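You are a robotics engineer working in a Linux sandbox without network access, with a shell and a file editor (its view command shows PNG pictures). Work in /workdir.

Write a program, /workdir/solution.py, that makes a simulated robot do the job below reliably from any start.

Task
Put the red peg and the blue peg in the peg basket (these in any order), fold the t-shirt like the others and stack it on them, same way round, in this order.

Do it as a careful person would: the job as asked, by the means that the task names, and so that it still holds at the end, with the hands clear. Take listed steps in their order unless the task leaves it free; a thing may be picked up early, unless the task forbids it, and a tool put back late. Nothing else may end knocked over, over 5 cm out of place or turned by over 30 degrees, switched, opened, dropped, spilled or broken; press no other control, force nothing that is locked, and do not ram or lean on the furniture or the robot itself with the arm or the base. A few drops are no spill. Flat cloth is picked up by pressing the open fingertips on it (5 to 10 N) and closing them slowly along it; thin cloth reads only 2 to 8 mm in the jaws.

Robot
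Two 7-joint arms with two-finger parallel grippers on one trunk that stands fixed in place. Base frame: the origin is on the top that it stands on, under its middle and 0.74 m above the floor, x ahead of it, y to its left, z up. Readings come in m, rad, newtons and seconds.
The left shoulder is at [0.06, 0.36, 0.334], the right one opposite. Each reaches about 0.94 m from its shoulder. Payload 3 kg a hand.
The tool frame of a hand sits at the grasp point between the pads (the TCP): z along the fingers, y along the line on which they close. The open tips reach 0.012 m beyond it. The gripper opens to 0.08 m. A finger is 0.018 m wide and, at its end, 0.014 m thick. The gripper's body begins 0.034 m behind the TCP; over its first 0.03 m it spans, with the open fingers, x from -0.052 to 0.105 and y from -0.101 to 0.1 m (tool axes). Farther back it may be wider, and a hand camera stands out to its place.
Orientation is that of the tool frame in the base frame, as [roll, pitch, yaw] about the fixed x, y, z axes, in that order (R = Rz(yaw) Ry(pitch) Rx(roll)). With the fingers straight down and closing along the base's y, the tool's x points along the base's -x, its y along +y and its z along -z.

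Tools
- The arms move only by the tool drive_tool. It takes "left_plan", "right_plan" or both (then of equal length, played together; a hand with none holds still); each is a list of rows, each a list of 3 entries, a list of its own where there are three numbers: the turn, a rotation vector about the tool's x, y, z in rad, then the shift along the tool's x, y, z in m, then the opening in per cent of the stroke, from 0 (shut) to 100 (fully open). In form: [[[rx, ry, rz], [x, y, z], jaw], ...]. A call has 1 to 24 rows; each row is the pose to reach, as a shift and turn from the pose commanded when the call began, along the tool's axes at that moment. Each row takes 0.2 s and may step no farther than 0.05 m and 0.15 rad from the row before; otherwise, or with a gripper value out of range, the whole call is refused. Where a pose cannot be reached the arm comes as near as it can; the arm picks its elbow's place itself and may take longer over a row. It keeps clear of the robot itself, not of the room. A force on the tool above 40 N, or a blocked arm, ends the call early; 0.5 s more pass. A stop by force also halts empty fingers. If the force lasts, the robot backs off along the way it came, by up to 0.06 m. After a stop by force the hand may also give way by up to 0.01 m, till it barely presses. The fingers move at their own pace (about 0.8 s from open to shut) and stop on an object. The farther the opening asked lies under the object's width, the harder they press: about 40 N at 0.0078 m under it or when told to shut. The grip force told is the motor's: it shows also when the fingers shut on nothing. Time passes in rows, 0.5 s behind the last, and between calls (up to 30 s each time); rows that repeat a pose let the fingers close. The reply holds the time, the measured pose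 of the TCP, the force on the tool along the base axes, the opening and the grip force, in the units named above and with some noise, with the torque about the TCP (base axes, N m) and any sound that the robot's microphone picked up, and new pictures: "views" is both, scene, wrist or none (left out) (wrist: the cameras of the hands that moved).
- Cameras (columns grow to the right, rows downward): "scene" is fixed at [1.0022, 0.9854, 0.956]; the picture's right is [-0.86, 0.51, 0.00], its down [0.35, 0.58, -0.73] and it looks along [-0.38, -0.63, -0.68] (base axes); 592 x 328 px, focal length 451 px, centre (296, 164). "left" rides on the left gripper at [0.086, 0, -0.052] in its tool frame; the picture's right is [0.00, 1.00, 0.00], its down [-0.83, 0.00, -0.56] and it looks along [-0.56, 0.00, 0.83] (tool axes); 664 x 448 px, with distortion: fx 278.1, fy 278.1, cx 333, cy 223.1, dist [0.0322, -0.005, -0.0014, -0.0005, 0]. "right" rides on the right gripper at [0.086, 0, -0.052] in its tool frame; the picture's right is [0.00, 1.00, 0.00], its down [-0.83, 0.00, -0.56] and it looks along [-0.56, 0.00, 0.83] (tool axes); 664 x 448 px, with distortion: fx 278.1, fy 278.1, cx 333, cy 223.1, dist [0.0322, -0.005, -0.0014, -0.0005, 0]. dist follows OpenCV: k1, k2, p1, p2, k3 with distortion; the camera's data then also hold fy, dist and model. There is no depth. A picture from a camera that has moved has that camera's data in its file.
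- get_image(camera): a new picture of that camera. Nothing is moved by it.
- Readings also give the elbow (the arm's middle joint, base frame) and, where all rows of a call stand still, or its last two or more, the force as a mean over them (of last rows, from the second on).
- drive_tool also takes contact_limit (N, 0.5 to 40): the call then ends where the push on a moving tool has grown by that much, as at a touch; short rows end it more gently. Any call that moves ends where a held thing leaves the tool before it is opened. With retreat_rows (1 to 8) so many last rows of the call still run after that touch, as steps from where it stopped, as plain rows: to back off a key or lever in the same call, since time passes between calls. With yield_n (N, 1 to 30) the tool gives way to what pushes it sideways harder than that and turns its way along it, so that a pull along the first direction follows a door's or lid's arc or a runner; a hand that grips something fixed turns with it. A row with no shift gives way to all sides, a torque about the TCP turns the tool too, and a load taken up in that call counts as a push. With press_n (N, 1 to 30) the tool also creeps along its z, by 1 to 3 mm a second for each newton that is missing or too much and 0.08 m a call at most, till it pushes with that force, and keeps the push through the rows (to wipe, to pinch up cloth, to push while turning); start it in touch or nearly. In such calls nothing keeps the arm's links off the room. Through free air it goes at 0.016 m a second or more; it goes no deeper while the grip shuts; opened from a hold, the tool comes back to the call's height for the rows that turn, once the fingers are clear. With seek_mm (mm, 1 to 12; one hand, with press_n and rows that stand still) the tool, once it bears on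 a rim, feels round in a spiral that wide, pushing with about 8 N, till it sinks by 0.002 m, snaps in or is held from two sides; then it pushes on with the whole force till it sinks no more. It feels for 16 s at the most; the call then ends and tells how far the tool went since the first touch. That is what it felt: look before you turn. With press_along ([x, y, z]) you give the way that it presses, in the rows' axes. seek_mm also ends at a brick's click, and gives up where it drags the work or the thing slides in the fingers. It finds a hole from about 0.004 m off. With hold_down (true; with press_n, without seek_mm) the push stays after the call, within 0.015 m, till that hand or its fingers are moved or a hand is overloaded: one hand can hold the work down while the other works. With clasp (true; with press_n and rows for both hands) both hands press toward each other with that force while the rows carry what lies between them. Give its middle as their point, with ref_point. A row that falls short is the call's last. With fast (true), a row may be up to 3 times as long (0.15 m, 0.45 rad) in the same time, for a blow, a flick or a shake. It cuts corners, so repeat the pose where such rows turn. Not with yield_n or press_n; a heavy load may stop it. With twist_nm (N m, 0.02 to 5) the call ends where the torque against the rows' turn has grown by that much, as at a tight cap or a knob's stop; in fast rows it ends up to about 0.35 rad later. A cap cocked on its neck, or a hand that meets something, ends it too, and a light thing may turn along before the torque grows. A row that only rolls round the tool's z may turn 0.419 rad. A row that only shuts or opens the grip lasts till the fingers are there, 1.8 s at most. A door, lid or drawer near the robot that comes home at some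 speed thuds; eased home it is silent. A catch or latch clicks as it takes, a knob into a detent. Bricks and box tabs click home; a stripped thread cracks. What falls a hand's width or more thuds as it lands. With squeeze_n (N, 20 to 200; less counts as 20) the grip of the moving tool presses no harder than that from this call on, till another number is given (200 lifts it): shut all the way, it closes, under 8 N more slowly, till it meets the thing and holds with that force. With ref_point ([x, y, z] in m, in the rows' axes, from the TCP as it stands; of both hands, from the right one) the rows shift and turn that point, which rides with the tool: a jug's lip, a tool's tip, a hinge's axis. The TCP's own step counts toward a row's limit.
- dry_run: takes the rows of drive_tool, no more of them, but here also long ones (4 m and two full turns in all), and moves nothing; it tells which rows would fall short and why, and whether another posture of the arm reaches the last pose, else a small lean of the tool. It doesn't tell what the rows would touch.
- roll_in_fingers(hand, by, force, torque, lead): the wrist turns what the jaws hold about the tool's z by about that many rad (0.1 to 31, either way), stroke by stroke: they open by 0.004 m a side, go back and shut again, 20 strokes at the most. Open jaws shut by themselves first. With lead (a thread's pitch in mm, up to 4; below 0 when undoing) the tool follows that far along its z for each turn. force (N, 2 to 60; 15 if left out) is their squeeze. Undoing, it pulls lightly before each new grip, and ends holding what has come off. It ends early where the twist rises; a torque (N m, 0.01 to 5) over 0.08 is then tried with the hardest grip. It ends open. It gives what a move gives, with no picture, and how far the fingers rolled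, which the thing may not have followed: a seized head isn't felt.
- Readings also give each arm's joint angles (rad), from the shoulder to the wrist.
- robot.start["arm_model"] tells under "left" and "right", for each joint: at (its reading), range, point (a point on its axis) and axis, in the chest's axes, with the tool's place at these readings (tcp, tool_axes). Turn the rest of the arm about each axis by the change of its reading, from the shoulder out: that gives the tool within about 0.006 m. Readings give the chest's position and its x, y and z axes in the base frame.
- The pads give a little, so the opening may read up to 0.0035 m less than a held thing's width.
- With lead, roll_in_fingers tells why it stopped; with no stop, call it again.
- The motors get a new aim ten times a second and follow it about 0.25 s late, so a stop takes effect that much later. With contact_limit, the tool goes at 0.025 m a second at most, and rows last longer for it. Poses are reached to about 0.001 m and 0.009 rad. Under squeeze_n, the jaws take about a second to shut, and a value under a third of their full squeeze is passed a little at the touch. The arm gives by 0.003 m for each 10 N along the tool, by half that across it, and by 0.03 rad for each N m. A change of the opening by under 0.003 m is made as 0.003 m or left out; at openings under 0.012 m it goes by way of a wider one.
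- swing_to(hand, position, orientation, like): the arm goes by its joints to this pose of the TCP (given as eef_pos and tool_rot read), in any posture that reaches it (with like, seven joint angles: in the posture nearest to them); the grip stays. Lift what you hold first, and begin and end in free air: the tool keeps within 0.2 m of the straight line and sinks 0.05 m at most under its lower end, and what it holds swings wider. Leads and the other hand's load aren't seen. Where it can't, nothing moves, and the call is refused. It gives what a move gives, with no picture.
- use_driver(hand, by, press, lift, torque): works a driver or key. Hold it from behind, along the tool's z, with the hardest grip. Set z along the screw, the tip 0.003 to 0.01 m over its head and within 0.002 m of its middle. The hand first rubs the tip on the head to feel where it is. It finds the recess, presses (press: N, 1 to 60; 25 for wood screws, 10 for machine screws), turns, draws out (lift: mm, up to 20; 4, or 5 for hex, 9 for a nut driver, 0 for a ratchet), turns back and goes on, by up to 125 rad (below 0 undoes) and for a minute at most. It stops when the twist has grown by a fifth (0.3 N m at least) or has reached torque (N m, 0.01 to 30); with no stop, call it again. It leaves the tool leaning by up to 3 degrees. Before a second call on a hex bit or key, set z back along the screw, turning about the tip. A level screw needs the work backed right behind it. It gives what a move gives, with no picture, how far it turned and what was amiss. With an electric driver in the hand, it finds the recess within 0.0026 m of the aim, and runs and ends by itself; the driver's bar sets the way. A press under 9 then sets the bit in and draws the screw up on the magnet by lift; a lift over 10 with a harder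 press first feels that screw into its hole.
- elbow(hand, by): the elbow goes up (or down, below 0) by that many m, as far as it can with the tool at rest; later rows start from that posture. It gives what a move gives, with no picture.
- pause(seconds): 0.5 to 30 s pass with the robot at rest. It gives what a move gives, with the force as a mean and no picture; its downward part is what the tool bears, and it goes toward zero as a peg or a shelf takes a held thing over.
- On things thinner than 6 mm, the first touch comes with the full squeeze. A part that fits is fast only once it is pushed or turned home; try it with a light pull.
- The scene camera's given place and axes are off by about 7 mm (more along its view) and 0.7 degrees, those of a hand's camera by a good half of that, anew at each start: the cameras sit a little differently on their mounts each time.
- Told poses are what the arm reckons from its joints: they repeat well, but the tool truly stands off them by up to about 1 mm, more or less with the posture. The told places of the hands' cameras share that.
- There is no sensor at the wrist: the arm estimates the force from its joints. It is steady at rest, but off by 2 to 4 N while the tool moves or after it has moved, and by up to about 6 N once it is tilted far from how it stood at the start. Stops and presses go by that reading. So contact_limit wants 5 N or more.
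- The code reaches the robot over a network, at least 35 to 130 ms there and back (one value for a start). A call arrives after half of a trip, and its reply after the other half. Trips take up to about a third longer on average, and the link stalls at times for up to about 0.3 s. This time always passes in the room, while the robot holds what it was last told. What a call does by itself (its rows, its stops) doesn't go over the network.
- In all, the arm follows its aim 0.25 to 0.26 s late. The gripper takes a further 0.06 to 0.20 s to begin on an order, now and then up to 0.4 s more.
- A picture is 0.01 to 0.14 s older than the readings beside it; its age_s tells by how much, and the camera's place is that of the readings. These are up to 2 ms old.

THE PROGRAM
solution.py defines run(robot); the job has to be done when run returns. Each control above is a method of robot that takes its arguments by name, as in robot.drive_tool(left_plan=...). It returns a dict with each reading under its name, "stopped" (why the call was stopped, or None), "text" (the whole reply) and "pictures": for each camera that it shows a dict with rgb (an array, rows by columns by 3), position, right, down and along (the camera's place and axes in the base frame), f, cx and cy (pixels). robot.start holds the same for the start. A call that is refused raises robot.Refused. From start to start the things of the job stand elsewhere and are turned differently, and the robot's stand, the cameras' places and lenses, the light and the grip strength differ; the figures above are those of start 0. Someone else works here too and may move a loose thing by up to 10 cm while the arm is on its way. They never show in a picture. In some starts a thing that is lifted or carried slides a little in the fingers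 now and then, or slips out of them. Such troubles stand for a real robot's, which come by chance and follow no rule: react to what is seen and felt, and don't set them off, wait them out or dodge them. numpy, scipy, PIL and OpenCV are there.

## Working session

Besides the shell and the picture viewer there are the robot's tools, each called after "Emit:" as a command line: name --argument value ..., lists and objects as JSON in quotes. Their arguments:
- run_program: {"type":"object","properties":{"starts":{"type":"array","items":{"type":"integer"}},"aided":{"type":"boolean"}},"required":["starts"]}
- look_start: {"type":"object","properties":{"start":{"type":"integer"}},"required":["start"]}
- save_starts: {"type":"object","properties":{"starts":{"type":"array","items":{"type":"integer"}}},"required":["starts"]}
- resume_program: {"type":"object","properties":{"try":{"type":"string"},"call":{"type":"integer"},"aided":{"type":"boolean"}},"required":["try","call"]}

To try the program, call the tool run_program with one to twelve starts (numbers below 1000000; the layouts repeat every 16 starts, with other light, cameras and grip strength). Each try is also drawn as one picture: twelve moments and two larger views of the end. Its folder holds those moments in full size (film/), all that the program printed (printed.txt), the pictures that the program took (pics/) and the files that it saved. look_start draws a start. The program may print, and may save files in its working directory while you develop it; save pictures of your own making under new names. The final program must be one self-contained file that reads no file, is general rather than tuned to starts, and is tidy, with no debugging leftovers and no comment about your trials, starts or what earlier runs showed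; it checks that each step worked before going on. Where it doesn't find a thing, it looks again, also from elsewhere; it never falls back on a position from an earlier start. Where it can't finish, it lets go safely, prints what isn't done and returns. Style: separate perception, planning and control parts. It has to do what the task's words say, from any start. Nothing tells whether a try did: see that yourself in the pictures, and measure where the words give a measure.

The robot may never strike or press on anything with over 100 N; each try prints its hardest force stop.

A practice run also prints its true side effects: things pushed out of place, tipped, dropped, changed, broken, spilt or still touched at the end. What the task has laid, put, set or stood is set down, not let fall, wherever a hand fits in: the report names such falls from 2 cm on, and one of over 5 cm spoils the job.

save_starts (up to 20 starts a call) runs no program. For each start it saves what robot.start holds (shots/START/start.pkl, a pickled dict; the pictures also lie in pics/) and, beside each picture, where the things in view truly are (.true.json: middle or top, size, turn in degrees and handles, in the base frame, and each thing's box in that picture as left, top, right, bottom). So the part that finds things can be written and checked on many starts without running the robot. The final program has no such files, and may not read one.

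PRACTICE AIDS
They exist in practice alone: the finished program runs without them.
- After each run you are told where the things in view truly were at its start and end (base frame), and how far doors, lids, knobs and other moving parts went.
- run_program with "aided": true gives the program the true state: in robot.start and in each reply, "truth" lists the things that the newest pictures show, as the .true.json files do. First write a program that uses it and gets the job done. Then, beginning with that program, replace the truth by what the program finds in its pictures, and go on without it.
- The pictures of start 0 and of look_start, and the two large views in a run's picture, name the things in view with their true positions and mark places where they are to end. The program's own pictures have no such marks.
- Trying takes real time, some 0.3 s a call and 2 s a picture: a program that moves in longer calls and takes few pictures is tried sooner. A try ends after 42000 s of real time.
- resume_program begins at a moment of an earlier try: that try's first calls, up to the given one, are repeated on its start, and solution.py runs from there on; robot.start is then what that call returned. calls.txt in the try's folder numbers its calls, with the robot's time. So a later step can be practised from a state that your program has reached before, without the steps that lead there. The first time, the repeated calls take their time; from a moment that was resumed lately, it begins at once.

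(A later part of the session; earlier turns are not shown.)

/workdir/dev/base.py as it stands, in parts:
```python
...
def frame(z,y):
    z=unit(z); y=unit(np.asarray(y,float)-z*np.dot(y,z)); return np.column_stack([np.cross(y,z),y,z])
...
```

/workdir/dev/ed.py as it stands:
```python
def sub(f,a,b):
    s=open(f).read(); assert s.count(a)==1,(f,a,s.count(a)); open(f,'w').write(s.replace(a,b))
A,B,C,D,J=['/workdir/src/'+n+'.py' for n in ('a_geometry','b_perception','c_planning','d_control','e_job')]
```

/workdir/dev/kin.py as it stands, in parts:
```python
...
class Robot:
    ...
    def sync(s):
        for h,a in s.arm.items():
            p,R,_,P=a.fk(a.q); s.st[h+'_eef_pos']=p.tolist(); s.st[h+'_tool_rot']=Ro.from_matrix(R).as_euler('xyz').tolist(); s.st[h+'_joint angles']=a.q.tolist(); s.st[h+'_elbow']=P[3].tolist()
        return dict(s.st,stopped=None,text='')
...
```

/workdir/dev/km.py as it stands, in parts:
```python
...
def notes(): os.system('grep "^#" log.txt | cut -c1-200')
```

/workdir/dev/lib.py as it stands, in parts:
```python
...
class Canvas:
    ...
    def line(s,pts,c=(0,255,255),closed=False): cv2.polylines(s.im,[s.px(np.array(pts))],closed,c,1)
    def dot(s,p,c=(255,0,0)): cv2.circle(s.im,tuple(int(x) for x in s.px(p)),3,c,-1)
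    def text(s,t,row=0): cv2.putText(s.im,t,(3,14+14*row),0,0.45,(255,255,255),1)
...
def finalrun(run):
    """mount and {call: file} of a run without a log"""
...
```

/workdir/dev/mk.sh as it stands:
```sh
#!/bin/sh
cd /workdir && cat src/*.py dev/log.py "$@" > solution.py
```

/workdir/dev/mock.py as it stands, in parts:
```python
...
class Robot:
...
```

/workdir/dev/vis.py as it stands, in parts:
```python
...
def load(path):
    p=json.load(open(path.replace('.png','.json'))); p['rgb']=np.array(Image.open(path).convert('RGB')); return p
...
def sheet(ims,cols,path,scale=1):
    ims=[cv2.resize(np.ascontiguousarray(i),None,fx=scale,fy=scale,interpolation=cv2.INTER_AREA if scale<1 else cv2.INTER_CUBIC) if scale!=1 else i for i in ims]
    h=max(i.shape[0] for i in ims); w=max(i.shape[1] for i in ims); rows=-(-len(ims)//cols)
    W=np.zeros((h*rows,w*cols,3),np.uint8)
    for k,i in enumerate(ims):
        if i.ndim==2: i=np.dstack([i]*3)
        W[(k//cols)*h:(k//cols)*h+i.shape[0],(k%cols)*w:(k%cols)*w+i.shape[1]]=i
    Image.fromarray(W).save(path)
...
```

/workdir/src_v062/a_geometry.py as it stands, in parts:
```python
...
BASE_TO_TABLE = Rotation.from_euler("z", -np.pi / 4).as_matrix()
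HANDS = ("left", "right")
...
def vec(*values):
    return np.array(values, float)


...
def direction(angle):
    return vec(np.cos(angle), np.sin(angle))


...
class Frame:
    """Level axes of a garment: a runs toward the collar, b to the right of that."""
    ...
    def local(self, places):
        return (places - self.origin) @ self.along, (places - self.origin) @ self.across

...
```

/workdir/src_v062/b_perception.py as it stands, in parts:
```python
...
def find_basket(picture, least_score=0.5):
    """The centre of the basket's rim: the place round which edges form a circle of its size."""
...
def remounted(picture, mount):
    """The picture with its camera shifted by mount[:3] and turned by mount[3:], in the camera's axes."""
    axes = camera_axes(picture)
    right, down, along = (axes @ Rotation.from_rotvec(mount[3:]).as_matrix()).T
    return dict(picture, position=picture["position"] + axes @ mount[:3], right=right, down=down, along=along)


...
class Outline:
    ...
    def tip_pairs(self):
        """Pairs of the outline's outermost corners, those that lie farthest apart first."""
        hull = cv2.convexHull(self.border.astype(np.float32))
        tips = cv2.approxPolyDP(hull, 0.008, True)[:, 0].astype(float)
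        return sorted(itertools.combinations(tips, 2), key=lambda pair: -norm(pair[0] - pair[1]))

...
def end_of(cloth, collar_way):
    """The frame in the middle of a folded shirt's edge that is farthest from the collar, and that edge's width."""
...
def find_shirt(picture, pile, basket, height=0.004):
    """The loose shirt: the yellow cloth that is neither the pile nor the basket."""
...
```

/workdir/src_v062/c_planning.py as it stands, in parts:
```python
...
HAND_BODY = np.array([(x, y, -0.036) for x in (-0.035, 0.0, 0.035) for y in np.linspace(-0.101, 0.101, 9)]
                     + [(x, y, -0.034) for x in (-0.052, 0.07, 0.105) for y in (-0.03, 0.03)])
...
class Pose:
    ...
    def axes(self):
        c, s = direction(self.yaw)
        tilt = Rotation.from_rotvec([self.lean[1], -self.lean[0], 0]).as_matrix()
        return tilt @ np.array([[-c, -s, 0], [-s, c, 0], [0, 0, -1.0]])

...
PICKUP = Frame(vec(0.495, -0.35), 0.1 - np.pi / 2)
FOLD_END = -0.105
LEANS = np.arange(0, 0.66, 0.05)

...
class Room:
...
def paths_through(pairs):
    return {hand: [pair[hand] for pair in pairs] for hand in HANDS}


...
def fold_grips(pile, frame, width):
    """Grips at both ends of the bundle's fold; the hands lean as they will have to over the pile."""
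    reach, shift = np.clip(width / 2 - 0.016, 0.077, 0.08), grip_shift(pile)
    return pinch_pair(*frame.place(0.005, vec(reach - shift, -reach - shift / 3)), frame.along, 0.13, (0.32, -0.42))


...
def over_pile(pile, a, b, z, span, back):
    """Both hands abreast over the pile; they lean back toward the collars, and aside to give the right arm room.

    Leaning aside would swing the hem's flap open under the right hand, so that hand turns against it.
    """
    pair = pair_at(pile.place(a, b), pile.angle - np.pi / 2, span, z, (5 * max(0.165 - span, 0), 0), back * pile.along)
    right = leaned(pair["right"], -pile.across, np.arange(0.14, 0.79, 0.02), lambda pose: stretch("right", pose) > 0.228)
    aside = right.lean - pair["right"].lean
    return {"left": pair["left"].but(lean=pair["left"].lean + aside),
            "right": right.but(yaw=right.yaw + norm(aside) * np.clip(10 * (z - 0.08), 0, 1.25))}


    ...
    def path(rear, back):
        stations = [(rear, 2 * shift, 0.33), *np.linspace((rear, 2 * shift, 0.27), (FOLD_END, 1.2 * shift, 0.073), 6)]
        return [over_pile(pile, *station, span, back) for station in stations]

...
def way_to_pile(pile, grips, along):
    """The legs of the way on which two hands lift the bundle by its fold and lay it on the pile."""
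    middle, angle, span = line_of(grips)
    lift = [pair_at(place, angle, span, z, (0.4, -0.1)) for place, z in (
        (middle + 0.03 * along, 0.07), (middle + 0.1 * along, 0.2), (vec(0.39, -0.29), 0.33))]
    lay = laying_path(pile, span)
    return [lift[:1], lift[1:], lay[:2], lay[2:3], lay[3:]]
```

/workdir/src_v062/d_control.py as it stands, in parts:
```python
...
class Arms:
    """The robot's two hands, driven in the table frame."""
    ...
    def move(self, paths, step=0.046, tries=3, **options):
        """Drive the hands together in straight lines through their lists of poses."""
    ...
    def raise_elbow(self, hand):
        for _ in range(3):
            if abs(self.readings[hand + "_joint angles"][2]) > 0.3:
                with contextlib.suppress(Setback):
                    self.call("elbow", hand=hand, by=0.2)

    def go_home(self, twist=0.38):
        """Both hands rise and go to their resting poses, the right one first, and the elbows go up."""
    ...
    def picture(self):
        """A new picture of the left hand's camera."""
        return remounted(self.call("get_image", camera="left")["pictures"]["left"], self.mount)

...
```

```bash
cd /workdir; cat > /tmp/h7.py <<'EOF'
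import sys; sys.path.insert(0,'/workdir/dev'); from kin import *; import kin,glob
def log(*a): pass
exec(''.join(open(f).read() for f in sorted(glob.glob('/workdir/src/[abcd]_*.py'))))
CASES = ((.0882,-.246,90.0,.4736,-.2457,-1.367,.18,[0.2,-0.0,0.2,2.1,0.4,1.2,-2.0]),(.0817,-.2479,101.2,.4664,-.2427,-1.315,.189,[0.1,-0.1,0.3,2.2,0.4,1.2,-2.0]),(.0846,-.2472,99.5,.456,-.243,-1.244,.18,[-0.1,-0.1,0.4,2.2,0.5,1.1,-1.9]))
print(Arm('left').rng)
for u, v, deg, fu, fv, fa, w, ql in CASES:
    pile = Frame(vec(u, v), np.radians(deg)); frame = Frame(vec(fu, fv), fa)
    grips = fold_grips(pile, frame, w); lift, *legs = way_to_pile(pile, grips, frame.along)
    r=kin.Robot({})
    for h,q in (('left',ql),('right',[0.2,0,0.6,2.1,0,1.2,-0.2])):
        p=legs[0][-1][h]; r.arm[h].q=r.arm[h].ik(np.array(q),BASE_TO_TABLE.T@p.point,BASE_TO_TABLE.T@p.axes(),{},100)
    r.start.update(r.sync()); arms=Arms(r)
    for leg in legs[1:]:
        r.trace.clear(); arms.move(paths_through(leg+leg[-1:]),step=0.027); print(r.arm['left'].q.round(1),r.arm['right'].q.round(1))
    for t in r.trace:
        if t[0]=='left': print('    ',t[1].round(2),(BASE_TO_TABLE@t[3][3]).round(2),(BASE_TO_TABLE@t[3][5]).round(2))
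EOF
python3 /tmp/h7.py
```

```text
[[-2.86234  2.86234]
 [-1.72788  1.72788]
 [-2.86234  2.86234]
 [ 0.10472  3.03687]
 [-2.86234  2.86234]
 [-0.57596  3.12414]
 [-3.64774  2.07694]]
[ 0.4 -0.5  0.4  2.5  0.6  1.5 -1.8] [ 0.7 -1.   0.3  2.9  0.9  1.5 -0.3]
[ 0.4 -0.2  0.4  2.5  0.7  1.5 -1.9] [ 0.7 -0.8  0.4  2.9  0.9  1.4 -0.6]
[ 0.7  0.8  0.3  1.6  0.1  1.4 -1.4] [ 0.2 -0.   0.1  2.9  0.7  0.8 -1.1]
     [ 0.42 -0.15  0.38  2.5   0.74  1.45 -1.93] [0.28 0.17 0.66] [ 0.29 -0.16  0.45]
     [ 0.42 -0.11  0.38  2.49  0.77  1.38 -1.98] [0.28 0.16 0.66] [ 0.29 -0.16  0.43]
     [ 0.42 -0.07  0.38  2.49  0.81  1.32 -2.03] [0.29 0.15 0.65] [ 0.29 -0.16  0.42]
     [ 0.43 -0.04  0.39  2.48  0.81  1.23 -2.04] [0.29 0.14 0.65] [ 0.28 -0.17  0.41]
     [ 0.44 -0.    0.4   2.48  0.81  1.14 -2.05] [0.29 0.13 0.65] [ 0.28 -0.17  0.4 ]
     [ 0.45  0.03  0.41  2.47  0.82  1.05 -2.06] [0.29 0.12 0.65] [ 0.27 -0.17  0.39]
     [ 0.46  0.05  0.43  2.48  0.81  0.93 -2.07] [0.29 0.11 0.65] [ 0.26 -0.17  0.38]
     [ 0.48  0.08  0.44  2.48  0.81  0.81 -2.07] [0.29 0.11 0.64] [ 0.24 -0.17  0.37]
     [ 0.51  0.12  0.45  2.48  0.8   0.68 -2.07] [0.29 0.1  0.64] [ 0.23 -0.17  0.36]
     [ 0.51  0.21  0.43  2.38  0.62  0.77 -1.91] [0.3  0.07 0.63] [ 0.24 -0.2   0.35]
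     [ 0.53  0.3   0.39  2.26  0.48  0.88 -1.79] [0.31 0.04 0.61] [ 0.24 -0.24  0.35]
     [ 0.56  0.4   0.37  2.13  0.37  1.01 -1.69] [0.31 0.02 0.6 ] [ 0.24 -0.27  0.34]
     [ 0.59  0.5   0.34  1.98  0.29  1.15 -1.61] [ 0.31 -0.01  0.57] [ 0.24 -0.31  0.33]
     [ 0.62  0.61  0.32  1.82  0.23  1.3  -1.55] [ 0.31 -0.03  0.55] [ 0.24 -0.35  0.32]
     [ 0.65  0.67  0.3   1.75  0.18  1.31 -1.51] [ 0.31 -0.05  0.53] [ 0.23 -0.36  0.31]
     [ 0.68  0.74  0.28  1.66  0.13  1.33 -1.48] [ 0.3  -0.06  0.52] [ 0.23 -0.38  0.3 ]
     [ 0.71  0.8   0.26  1.57  0.09  1.36 -1.45] [ 0.3  -0.07  0.5 ] [ 0.22 -0.39  0.29]
     [ 0.71  0.8   0.26  1.57  0.09  1.36 -1.45] [ 0.3  -0.07  0.5 ] [ 0.22 -0.39  0.29]
[ 0.4 -0.5  0.5  2.5  0.8  1.6 -1.6] [ 0.7 -1.1  0.3  2.9  0.8  1.6 -0.5]
[ 0.4 -0.3  0.5  2.6  0.9  1.5 -1.8] [ 0.7 -0.8  0.3  2.9  0.8  1.5 -0.8]
[ 0.6  0.7  0.4  1.7  0.1  1.2 -1.3] [ 0.2  0.1  0.1  2.9  0.5  0.8 -1.1]
     [ 0.36 -0.21  0.49  2.57  0.89  1.44 -1.8 ] [0.26 0.19 0.66] [ 0.27 -0.13  0.44]
     [ 0.35 -0.15  0.49  2.56  0.91  1.38 -1.84] [0.27 0.17 0.66] [ 0.27 -0.14  0.42]
     [ 0.34 -0.09  0.49  2.54  0.92  1.33 -1.88] [0.28 0.16 0.66] [ 0.28 -0.15  0.41]
     [ 0.34 -0.06  0.5   2.53  0.92  1.25 -1.9 ] [0.28 0.15 0.65] [ 0.27 -0.16  0.4 ]
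     [ 0.35 -0.02  0.51  2.51  0.91  1.16 -1.91] [0.29 0.13 0.65] [ 0.27 -0.16  0.39]
     [ 0.35  0.02  0.52  2.5   0.9   1.08 -1.93] [0.29 0.12 0.65] [ 0.26 -0.17  0.38]
     [ 0.38  0.04  0.54  2.51  0.87  0.94 -1.9 ] [0.29 0.12 0.65] [ 0.25 -0.16  0.38]
     [ 0.4   0.06  0.55  2.51  0.83  0.8  -1.87] [0.29 0.11 0.65] [ 0.23 -0.16  0.37]
     [ 0.43  0.09  0.57  2.52  0.77  0.65 -1.81] [0.29 0.1  0.64] [ 0.22 -0.16  0.36]
     [ 0.43  0.18  0.54  2.43  0.58  0.73 -1.67] [0.3  0.08 0.63] [ 0.23 -0.19  0.35]
     [ 0.45  0.27  0.5   2.32  0.43  0.83 -1.55] [0.31 0.05 0.62] [ 0.23 -0.22  0.35]
     [ 0.48  0.36  0.46  2.21  0.32  0.94 -1.45] [0.32 0.03 0.6 ] [ 0.24 -0.25  0.34]
     [ 0.51  0.45  0.43  2.08  0.23  1.07 -1.37] [0.32 0.   0.59] [ 0.24 -0.29  0.33]
     [ 0.54  0.55  0.4   1.94  0.16  1.21 -1.31] [ 0.32 -0.02  0.56] [ 0.24 -0.32  0.32]
     [ 0.55  0.62  0.39  1.87  0.14  1.21 -1.31] [ 0.32 -0.03  0.55] [ 0.24 -0.34  0.31]
     [ 0.56  0.68  0.38  1.8   0.12  1.23 -1.31] [ 0.32 -0.05  0.53] [ 0.25 -0.35  0.3 ]
     [ 0.57  0.74  0.36  1.72  0.11  1.24 -1.31] [ 0.32 -0.06  0.51] [ 0.25 -0.37  0.28]
     [ 0.57  0.74  0.36  1.72  0.11  1.24 -1.31] [ 0.32 -0.06  0.51] [ 0.25 -0.37  0.28]
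[ 0.3 -0.5  0.6  2.5  0.8  1.6 -1.7] [ 0.7 -1.1  0.3  2.9  0.8  1.6 -0.5]
[ 0.2 -0.3  0.6  2.6  0.9  1.6 -1.8] [ 0.7 -0.8  0.4  2.9  0.8  1.5 -0.7]
[ 0.5  0.8  0.5  1.7  0.   1.2 -1.3] [ 0.2  0.   0.1  2.9  0.5  0.8 -1.1]
     [ 0.21 -0.2   0.61  2.55  0.9   1.49 -1.86] [0.26 0.18 0.66] [ 0.28 -0.14  0.43]
     [ 0.2  -0.14  0.62  2.54  0.9   1.42 -1.88] [0.27 0.17 0.66] [ 0.28 -0.15  0.42]
     [ 0.19 -0.08  0.63  2.52  0.9   1.35 -1.9 ] [0.28 0.15 0.65] [ 0.28 -0.16  0.41]
     [ 0.2  -0.06  0.65  2.52  0.89  1.25 -1.9 ] [0.28 0.15 0.65] [ 0.27 -0.16  0.4 ]
     [ 0.21 -0.04  0.66  2.52  0.88  1.15 -1.91] [0.28 0.14 0.65] [ 0.26 -0.16  0.4 ]
     [ 0.22 -0.01  0.67  2.52  0.87  1.04 -1.92] [0.29 0.13 0.65] [ 0.26 -0.16  0.39]
     [ 0.23  0.03  0.69  2.51  0.84  0.91 -1.89] [0.29 0.12 0.65] [ 0.25 -0.16  0.38]
     [ 0.25  0.07  0.7   2.51  0.79  0.79 -1.87] [0.29 0.11 0.65] [ 0.24 -0.16  0.37]
     [ 0.28  0.11  0.71  2.51  0.73  0.65 -1.82] [0.3  0.1  0.64] [ 0.23 -0.16  0.36]
     [ 0.3   0.23  0.65  2.39  0.49  0.75 -1.64] [0.32 0.07 0.63] [ 0.24 -0.2   0.35]
     [ 0.34  0.34  0.6   2.26  0.32  0.88 -1.49] [0.33 0.04 0.61] [ 0.24 -0.24  0.34]
     [ 0.39  0.46  0.55  2.1   0.2   1.04 -1.39] [0.34 0.01 0.59] [ 0.24 -0.28  0.33]
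     [ 0.44  0.59  0.51  1.93  0.12  1.21 -1.31] [ 0.34 -0.02  0.56] [ 0.25 -0.32  0.32]
     [ 0.46  0.65  0.49  1.86  0.09  1.22 -1.3 ] [ 0.34 -0.04  0.54] [ 0.25 -0.34  0.31]
     [ 0.48  0.71  0.47  1.78  0.06  1.23 -1.3 ] [ 0.34 -0.05  0.53] [ 0.25 -0.36  0.3 ]
     [ 0.5   0.78  0.45  1.7   0.04  1.25 -1.29] [ 0.34 -0.06  0.51] [ 0.25 -0.37  0.28]
     [ 0.5   0.78  0.45  1.7   0.04  1.25 -1.29] [ 0.34 -0.06  0.51] [ 0.25 -0.37  0.28]
```

```bash
cd /workdir; python3 - <<'EOF'
exec(open('dev/ed.py').read())
sub(C,"(5 * max(0.165 - span, 0), 0)","(5 * (WRIST_GAP - span), 0)")
sub(C,"FOLD_END = -0.105\n","FOLD_END, WRIST_GAP = -0.105, 0.185\n")
EOF
cat > dev/r9.py <<'EOF'
def qs(arms): return '/'.join(','.join(f"{q:.1f}" for q in arms.readings[h + '_joint angles'][:3]) for h in HANDS)
PILES = [(.0882,-.246,90.0),(.0817,-.2479,101.2),(.0928,-.2494,86.8),(.079,-.263,84.3),(.102,-.254,73.3),(.0556,-.2506,68.2),(.0354,-.257,63.4),(.09,-.285,92),
         (-.011,-.244,90),(.014,-.258,105),(.1,-.245,99),(.058,-.272,91),(.0846,-.2472,99.5),(.111,-.272,84)]
def run(robot):
    global WRIST_GAP
    arms = Arms(robot); odd = int(arms.readings['left_eef_pos'][0] * 1e4 == 0) ; arms.go_home()
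    odd = int(find_basket(arms.picture())[0] > 0.808)
    for u, v, deg in PILES[odd::2]:
        pile = Frame(vec(u, v), np.radians(deg)); frame = Frame(vec(.47, -.245), -1.36)
        grips = fold_grips(pile, frame, 0.18); notes = []
        for k, WRIST_GAP in enumerate((0.195, 0.18)):
            lift, *legs = way_to_pile(pile, grips, frame.along)
            try:
                if k == 0:
                    arms.move(paths_through(legs[0][-1:])); arms.raise_elbow('left')
                    arms.move(paths_through(legs[1] + legs[2]))
                else:
                    arms.move(paths_through((legs[2] + legs[3])[::-1]))
                t = arms.readings['time_s']
                arms.move(paths_through(legs[3] + legs[3][-1:]), step=0.027)
                low = min((p.point + HAND_BODY @ p.axes().T)[:, 2].min() for p in legs[3][-1].values())
                notes.append(f"{WRIST_GAP} {arms.readings['time_s'] - t:.1f}s {qs(arms)} low {low:.3f}" + ' SHORT' * ('short' in arms.readings['text']))
            except Setback as s:
                notes.append(f'{WRIST_GAP} FAIL {qs(arms)} ' + ' '.join(l[55:] for l in arms.readings['text'].split('\n') if 'short' in l)); break
        print(u, v, deg, ' | '.join(notes))
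        arms.go_home()
EOF
sh dev/mk.sh dev/r9.py
```

```text
(no output)
```

Emit:
run_program --starts '[2,6]' --aided true

```text
start 2: the program ran to its end; ended at 196 s after 59 calls; force stops 0; side effects: none; picture: runs/065_start2/film.png
truly, at the start (base frame, m): red peg middle [0.81, 0.317, 0.018], turned 45.0 degrees; peg basket top [0.721, 0.433, 0.015], turned -130.0 degrees; blue peg middle [0.849, 0.363, 0.018], turned 54.0 degrees; yellow t-shirt middle [0.473, 0.121, 0.035], its own corners (two of the hem, then the upper outer ends) [[0.419, 0.181, 0.002], [0.486, 0.141, 0.001], [0.415, 0.04, 0.001], [0.482, 0.215, 0.003]], the middle of its top edge [0.5, 0.019, 0.002], 17% lying open; peg basket middle [0.721, 0.433, 0.033], turned -130.0 degrees
truly, at the end (base frame, m): red peg middle [0.81, 0.317, 0.018], turned 45.0 degrees; peg basket top [0.721, 0.433, 0.015], turned -130.0 degrees; blue peg middle [0.849, 0.363, 0.018], turned 54.0 degrees; yellow t-shirt middle [0.473, 0.121, 0.035], its own corners (two of the hem, then the upper outer ends) [[0.419, 0.181, 0.002], [0.486, 0.141, 0.001], [0.415, 0.04, 0.001], [0.482, 0.215, 0.003]], the middle of its top edge [0.5, 0.019, 0.002], 17% lying open
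0.0817 -0.2479 101.2 0.195 4.8s 0.3,0.8,0.6/0.6,0.1,-0.3 low 0.034 | 0.18 4.0s 0.2,0.9,0.8/0.6,0.1,-0.3 low 0.036
0.079 -0.263 84.3 0.195 5.4s 0.6,0.9,0.4/0.7,-0.0,-0.4 low 0.030 | 0.18 4.6s 0.4,1.1,0.8/0.7,0.0,-0.4 low 0.033
0.0556 -0.2506 68.2 0.195 4.1s 0.7,1.1,0.3/0.7,0.0,-0.4 low 0.004 | 0.18 4.1s 0.7,1.1,0.3/0.7,0.0,-0.4 low 0.011
0.09 -0.285 92 0.195 5.2s 0.7,0.8,0.2/0.3,-0.0,-0.0 low 0.054 | 0.18 4.7s 0.4,0.9,0.7/0.3,-0.0,-0.0 low 0.057
0.014 -0.258 105 0.195 4.4s 0.5,0.7,0.5/0.4,-0.0,-0.1 low 0.041 | 0.18 3.9s 0.4,0.8,0.7/0.4,-0.1,-0.1 low 0.044
0.058 -0.272 91 0.195 3.9s 0.6,0.8,0.3/0.4,-0.0,-0.2 low 0.040 | 0.18 4.0s 0.5,0.9,0.5/0.4,-0.0,-0.2 low 0.043
0.111 -0.272 84 0.195 4.3s 0.6,0.9,0.4/0.4,-0.0,-0.1 low 0.044 | 0.18 3.9s 0.3,1.0,0.8/0.4,-0.0,-0.1 low 0.047

start 6: the program ran to its end; ended at 196 s after 56 calls; force stops 0; side effects: none; picture: runs/065_start6/film.png
truly, at the start (base frame, m): red peg middle [0.792, 0.333, 0.018], turned 51.0 degrees; peg basket top [0.691, 0.44, 0.015], turned -125.0 degrees; blue peg middle [0.826, 0.383, 0.018], turned 60.0 degrees; yellow t-shirt middle [0.446, 0.119, 0.035], its own corners (two of the hem, then the upper outer ends) [[0.5, 0.059, 0.002], [0.434, 0.1, 0.001], [0.504, 0.201, 0.001], [0.438, 0.025, 0.003]], the middle of its top edge [0.419, 0.221, 0.002], 17% lying open; peg basket middle [0.691, 0.44, 0.033], turned -125.0 degrees; peg board middle [0.747, 0.401, 0.005], turned 55.0 degrees
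truly, at the end (base frame, m): red peg middle [0.792, 0.333, 0.018], turned 51.0 degrees; peg basket top [0.691, 0.44, 0.015], turned -125.0 degrees; blue peg middle [0.826, 0.383, 0.018], turned 60.0 degrees; yellow t-shirt middle [0.446, 0.119, 0.035], its own corners (two of the hem, then the upper outer ends) [[0.5, 0.059, 0.002], [0.434, 0.1, 0.001], [0.504, 0.201, 0.001], [0.438, 0.025, 0.003]], the middle of its top edge [0.419, 0.221, 0.002], 17% lying open
0.0817 -0.2479 101.2 0.195 4.6s 0.4,0.8,0.5/0.4,0.1,-0.1 low 0.034 | 0.18 4.0s 0.2,0.9,0.7/0.4,0.1,-0.1 low 0.036
0.079 -0.263 84.3 0.195 4.2s 0.7,0.9,0.3/0.5,-0.0,-0.2 low 0.030 | 0.18 4.1s 0.4,1.1,0.7/0.5,-0.0,-0.2 low 0.033
0.0556 -0.2506 68.2 0.195 4.0s 0.7,1.1,0.3/0.5,0.0,-0.2 low 0.004 | 0.18 4.1s 0.7,1.1,0.3/0.5,0.0,-0.2 low 0.011
0.09 -0.285 92 0.195 4.8s 0.7,0.8,0.2/0.6,-0.0,-0.3 low 0.054 | 0.18 4.7s 0.5,0.8,0.5/0.6,-0.0,-0.3 low 0.057
0.014 -0.258 105 0.195 5.0s 0.6,0.7,0.3/0.6,-0.1,-0.3 low 0.041 | 0.18 4.1s 0.4,0.8,0.6/0.6,-0.1,-0.3 low 0.044
0.058 -0.272 91 0.195 4.1s 0.7,0.8,0.3/0.6,-0.0,-0.4 low 0.040 | 0.18 4.0s 0.5,0.9,0.5/0.6,-0.0,-0.4 low 0.043
0.111 -0.272 84 0.195 4.7s 0.5,0.9,0.5/0.6,-0.0,-0.3 low 0.044 | 0.18 5.0s 0.3,1.0,0.8/0.6,-0.0,-0.3 low 0.047
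```

```bash
cd /workdir; sed -n 448,500p runs/063_start640002/calls.txt | tr '\n' ';' | sed 's/ s drive_tool//g'; cat > /tmp/h8.py <<'EOF'
exec(open('/workdir/dev/lib.py').read())
r='063_start640002'; m,room,F=finalrun(r); out=[]
for n in sorted(F):
    if 447<n<495:
        p=remounted(load(F[n]),m); c=Canvas(p,box=(-0.05,0.86,-0.52,0.18)); sh=find_shirt(p,room.pile,room.basket)
        if sh:
            c.line(sh.border,closed=True)
            for t in sh.tip_pairs()[0]: c.dot(t)
        c.text(str(n)); out.append(c.im)
sheet(out[:6],3,'/workdir/view/a.png')
EOF
python3 /tmp/h8.py
```

```text
448 999.9 s get_image;449 1001.1;450 1001.2 s get_image;451 1003.9;452 1005.3;453 1006.7;454 1009.9;455 1011.9;456 1017.2;457 1018.6;458 1022.4;459 1022.5 s get_image;460 1025.6;461 1026.8;462 1027.6;463 1028.4;464 1029.2;465 1031.4;466 1035.3;467 1039.1;468 1040.5;469 1044.7;470 1044.7 s get_image;471 1049.2;472 1050.4;473 1051.2;474 1052.0;475 1052.8;476 1058.3;477 1063.1;478 1067.8;479 1069.2;480 1073.0;481 1077.3;482 1077.4 s get_image;483 1079.8;484 1079.9 s get_image;485 1082.7;486 1082.8 s get_image;487 1085.3;488 1085.4 s get_image;489 1087.8;490 1088.0 s get_image;491 1090.1;492 1090.2 s get_image;493 1092.7;494 1092.8 s get_image;495 1095.2;496 1095.3 s get_image;497 1098.1;498 1098.2 s get_image;499 1100.7;500 1101.0 s get_image;
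```

View /workdir/view/a.png

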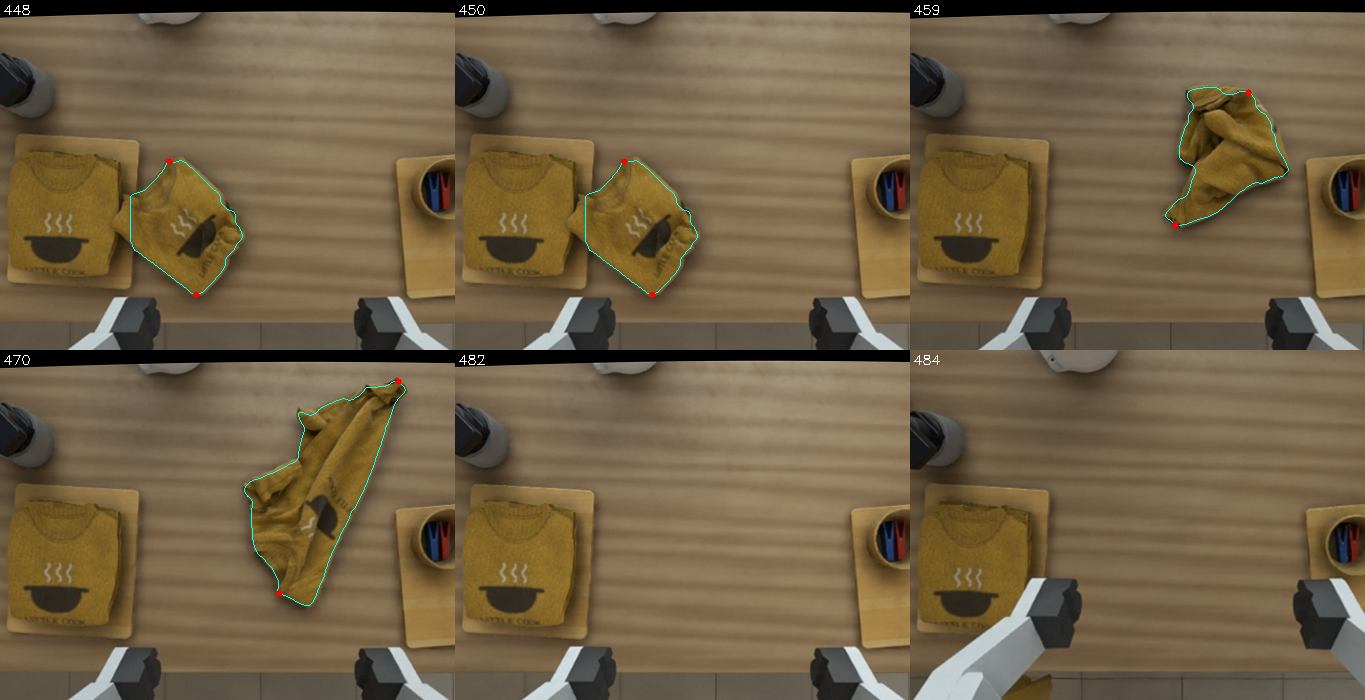

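```bash
cd /workdir; cat > dev/folds.py <<'EOF'
# folds.py RUN:k ... : the pictures of the k-th folding that reached the half fold (runs without a log)
exec(open('/workdir/dev/lib.py').read())
out=[]
for arg in sys.argv[1:]:
    r,k=arg.split(':'); r=os.path.basename(glob.glob(f'/workdir/runs/0*_start{r}')[-1]); m,room,F=finalrun(r); ns=sorted(F)
    sc=[i for i,n in enumerate(ns) if 'scene' in F[n]][2*int(k)]
    for i in (sc-4,sc-2,sc-1,sc+2,sc+5):
        p=remounted(load(F[ns[i]]),m); sh=find_shirt(p,room.pile,room.basket)
        if i<sc: c=Canvas(p,box=(0.18,0.724,-0.49,0.054),res=0.0017); t=''
        else:
            o=sh.centre; c=Canvas(p,box=(o[0]-0.16,o[0]+0.16,o[1]-0.16,o[1]+0.16),res=0.001); c.line(sh.border,closed=True)
            way=direction(np.pi/2 if i==sc+2 else PICKUP.angle); fr,w=end_of(sh,way); a,b=fr.local(sh.border); t=' %.3f %.3f %.3f'%(np.ptp(a),np.ptp(b),w)
        c.text(f'{arg}@{ns[i]}'+t); out.append(cv2.resize(c.im,(320,320)))
sheet(out,5,'/workdir/view/%s.png'%os.environ.get('OUT','a'))
EOF
python3 dev/folds.py 640013:0 52014:0 640000:0 640000:1; OUT=b python3 dev/folds.py 1600:0 1605:0 1613:0 1606:1
```

```text
Traceback (most recent call last):
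  File "/workdir/dev/folds.py", line 11, in <module>
    o=sh.centre; c=Canvas(p,box=(o[0]-0.16,o[0]+0.16,o[1]-0.16,o[1]+0.16),res=0.001); c.line(sh.border,closed=True)
      ^^^^^^^^^
AttributeError: 'NoneType' object has no attribute 'centre'
Traceback (most recent call last):
  File "/workdir/dev/folds.py", line 11, in <module>
    o=sh.centre; c=Canvas(p,box=(o[0]-0.16,o[0]+0.16,o[1]-0.16,o[1]+0.16),res=0.001); c.line(sh.border,closed=True)
      ^^^^^^^^^
AttributeError: 'NoneType' object has no attribute 'centre'
```

View /workdir/view/a.png

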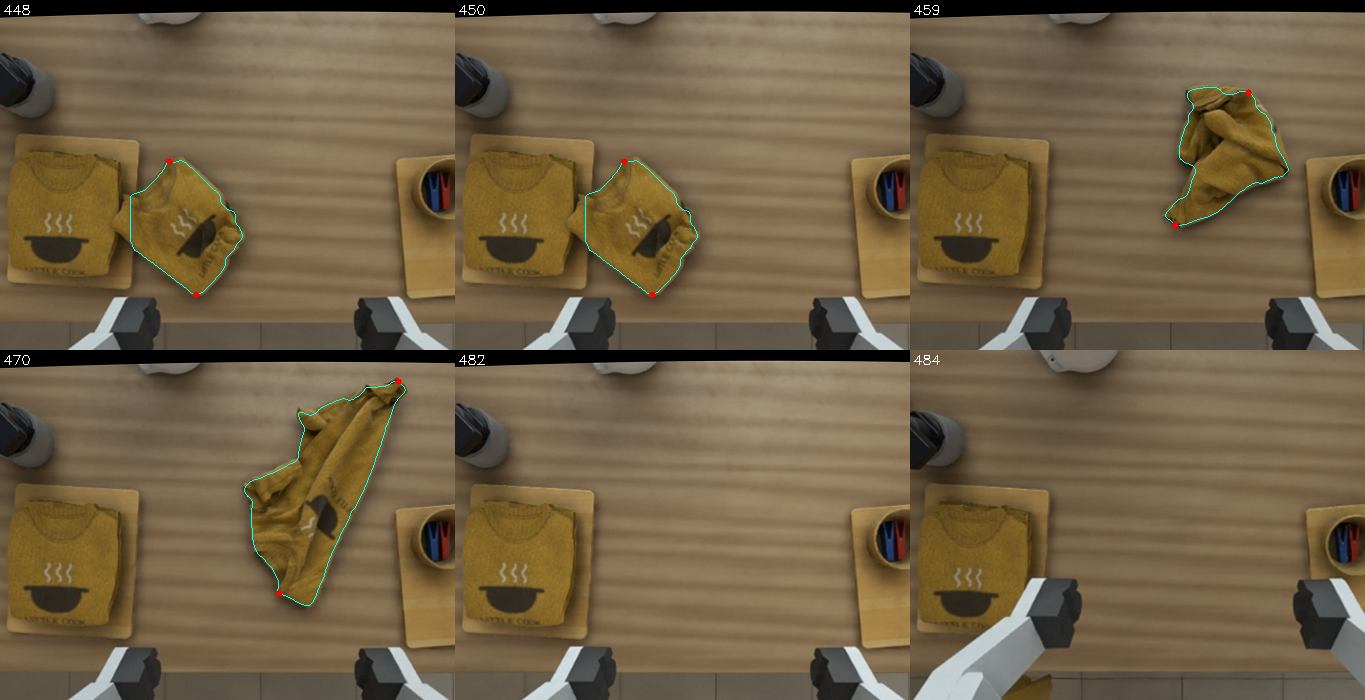

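View /workdir/view/b.png

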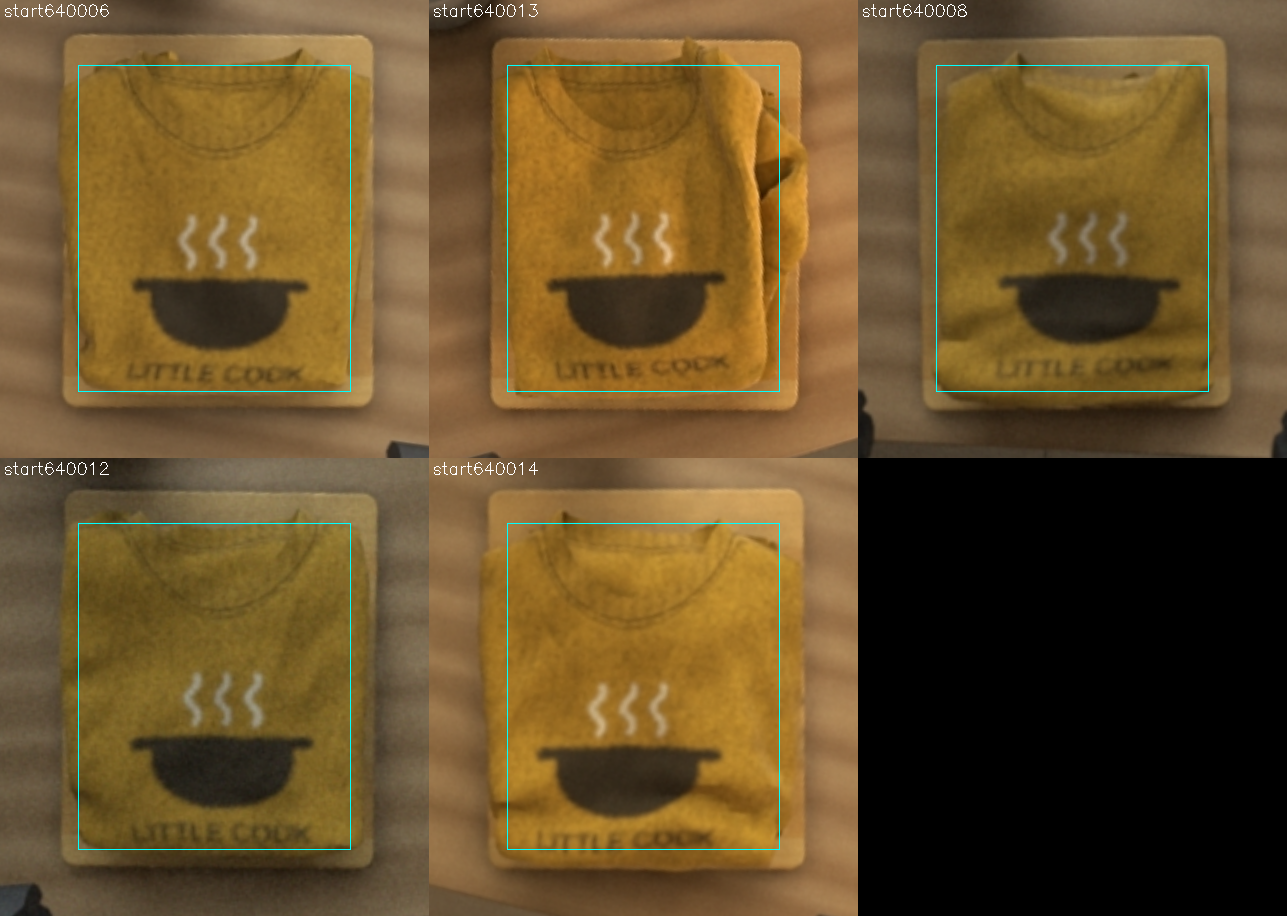

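```bash
cd /workdir; sed -i 's/sc+2,sc+5)/sc+2,sc+4)/' dev/folds.py; python3 dev/folds.py 640013:0 52014:0 640000:0 640000:1 && OUT=b python3 dev/folds.py 1600:0 1605:0 1613:0 1606:1 && echo ok
```

```text
ok
```

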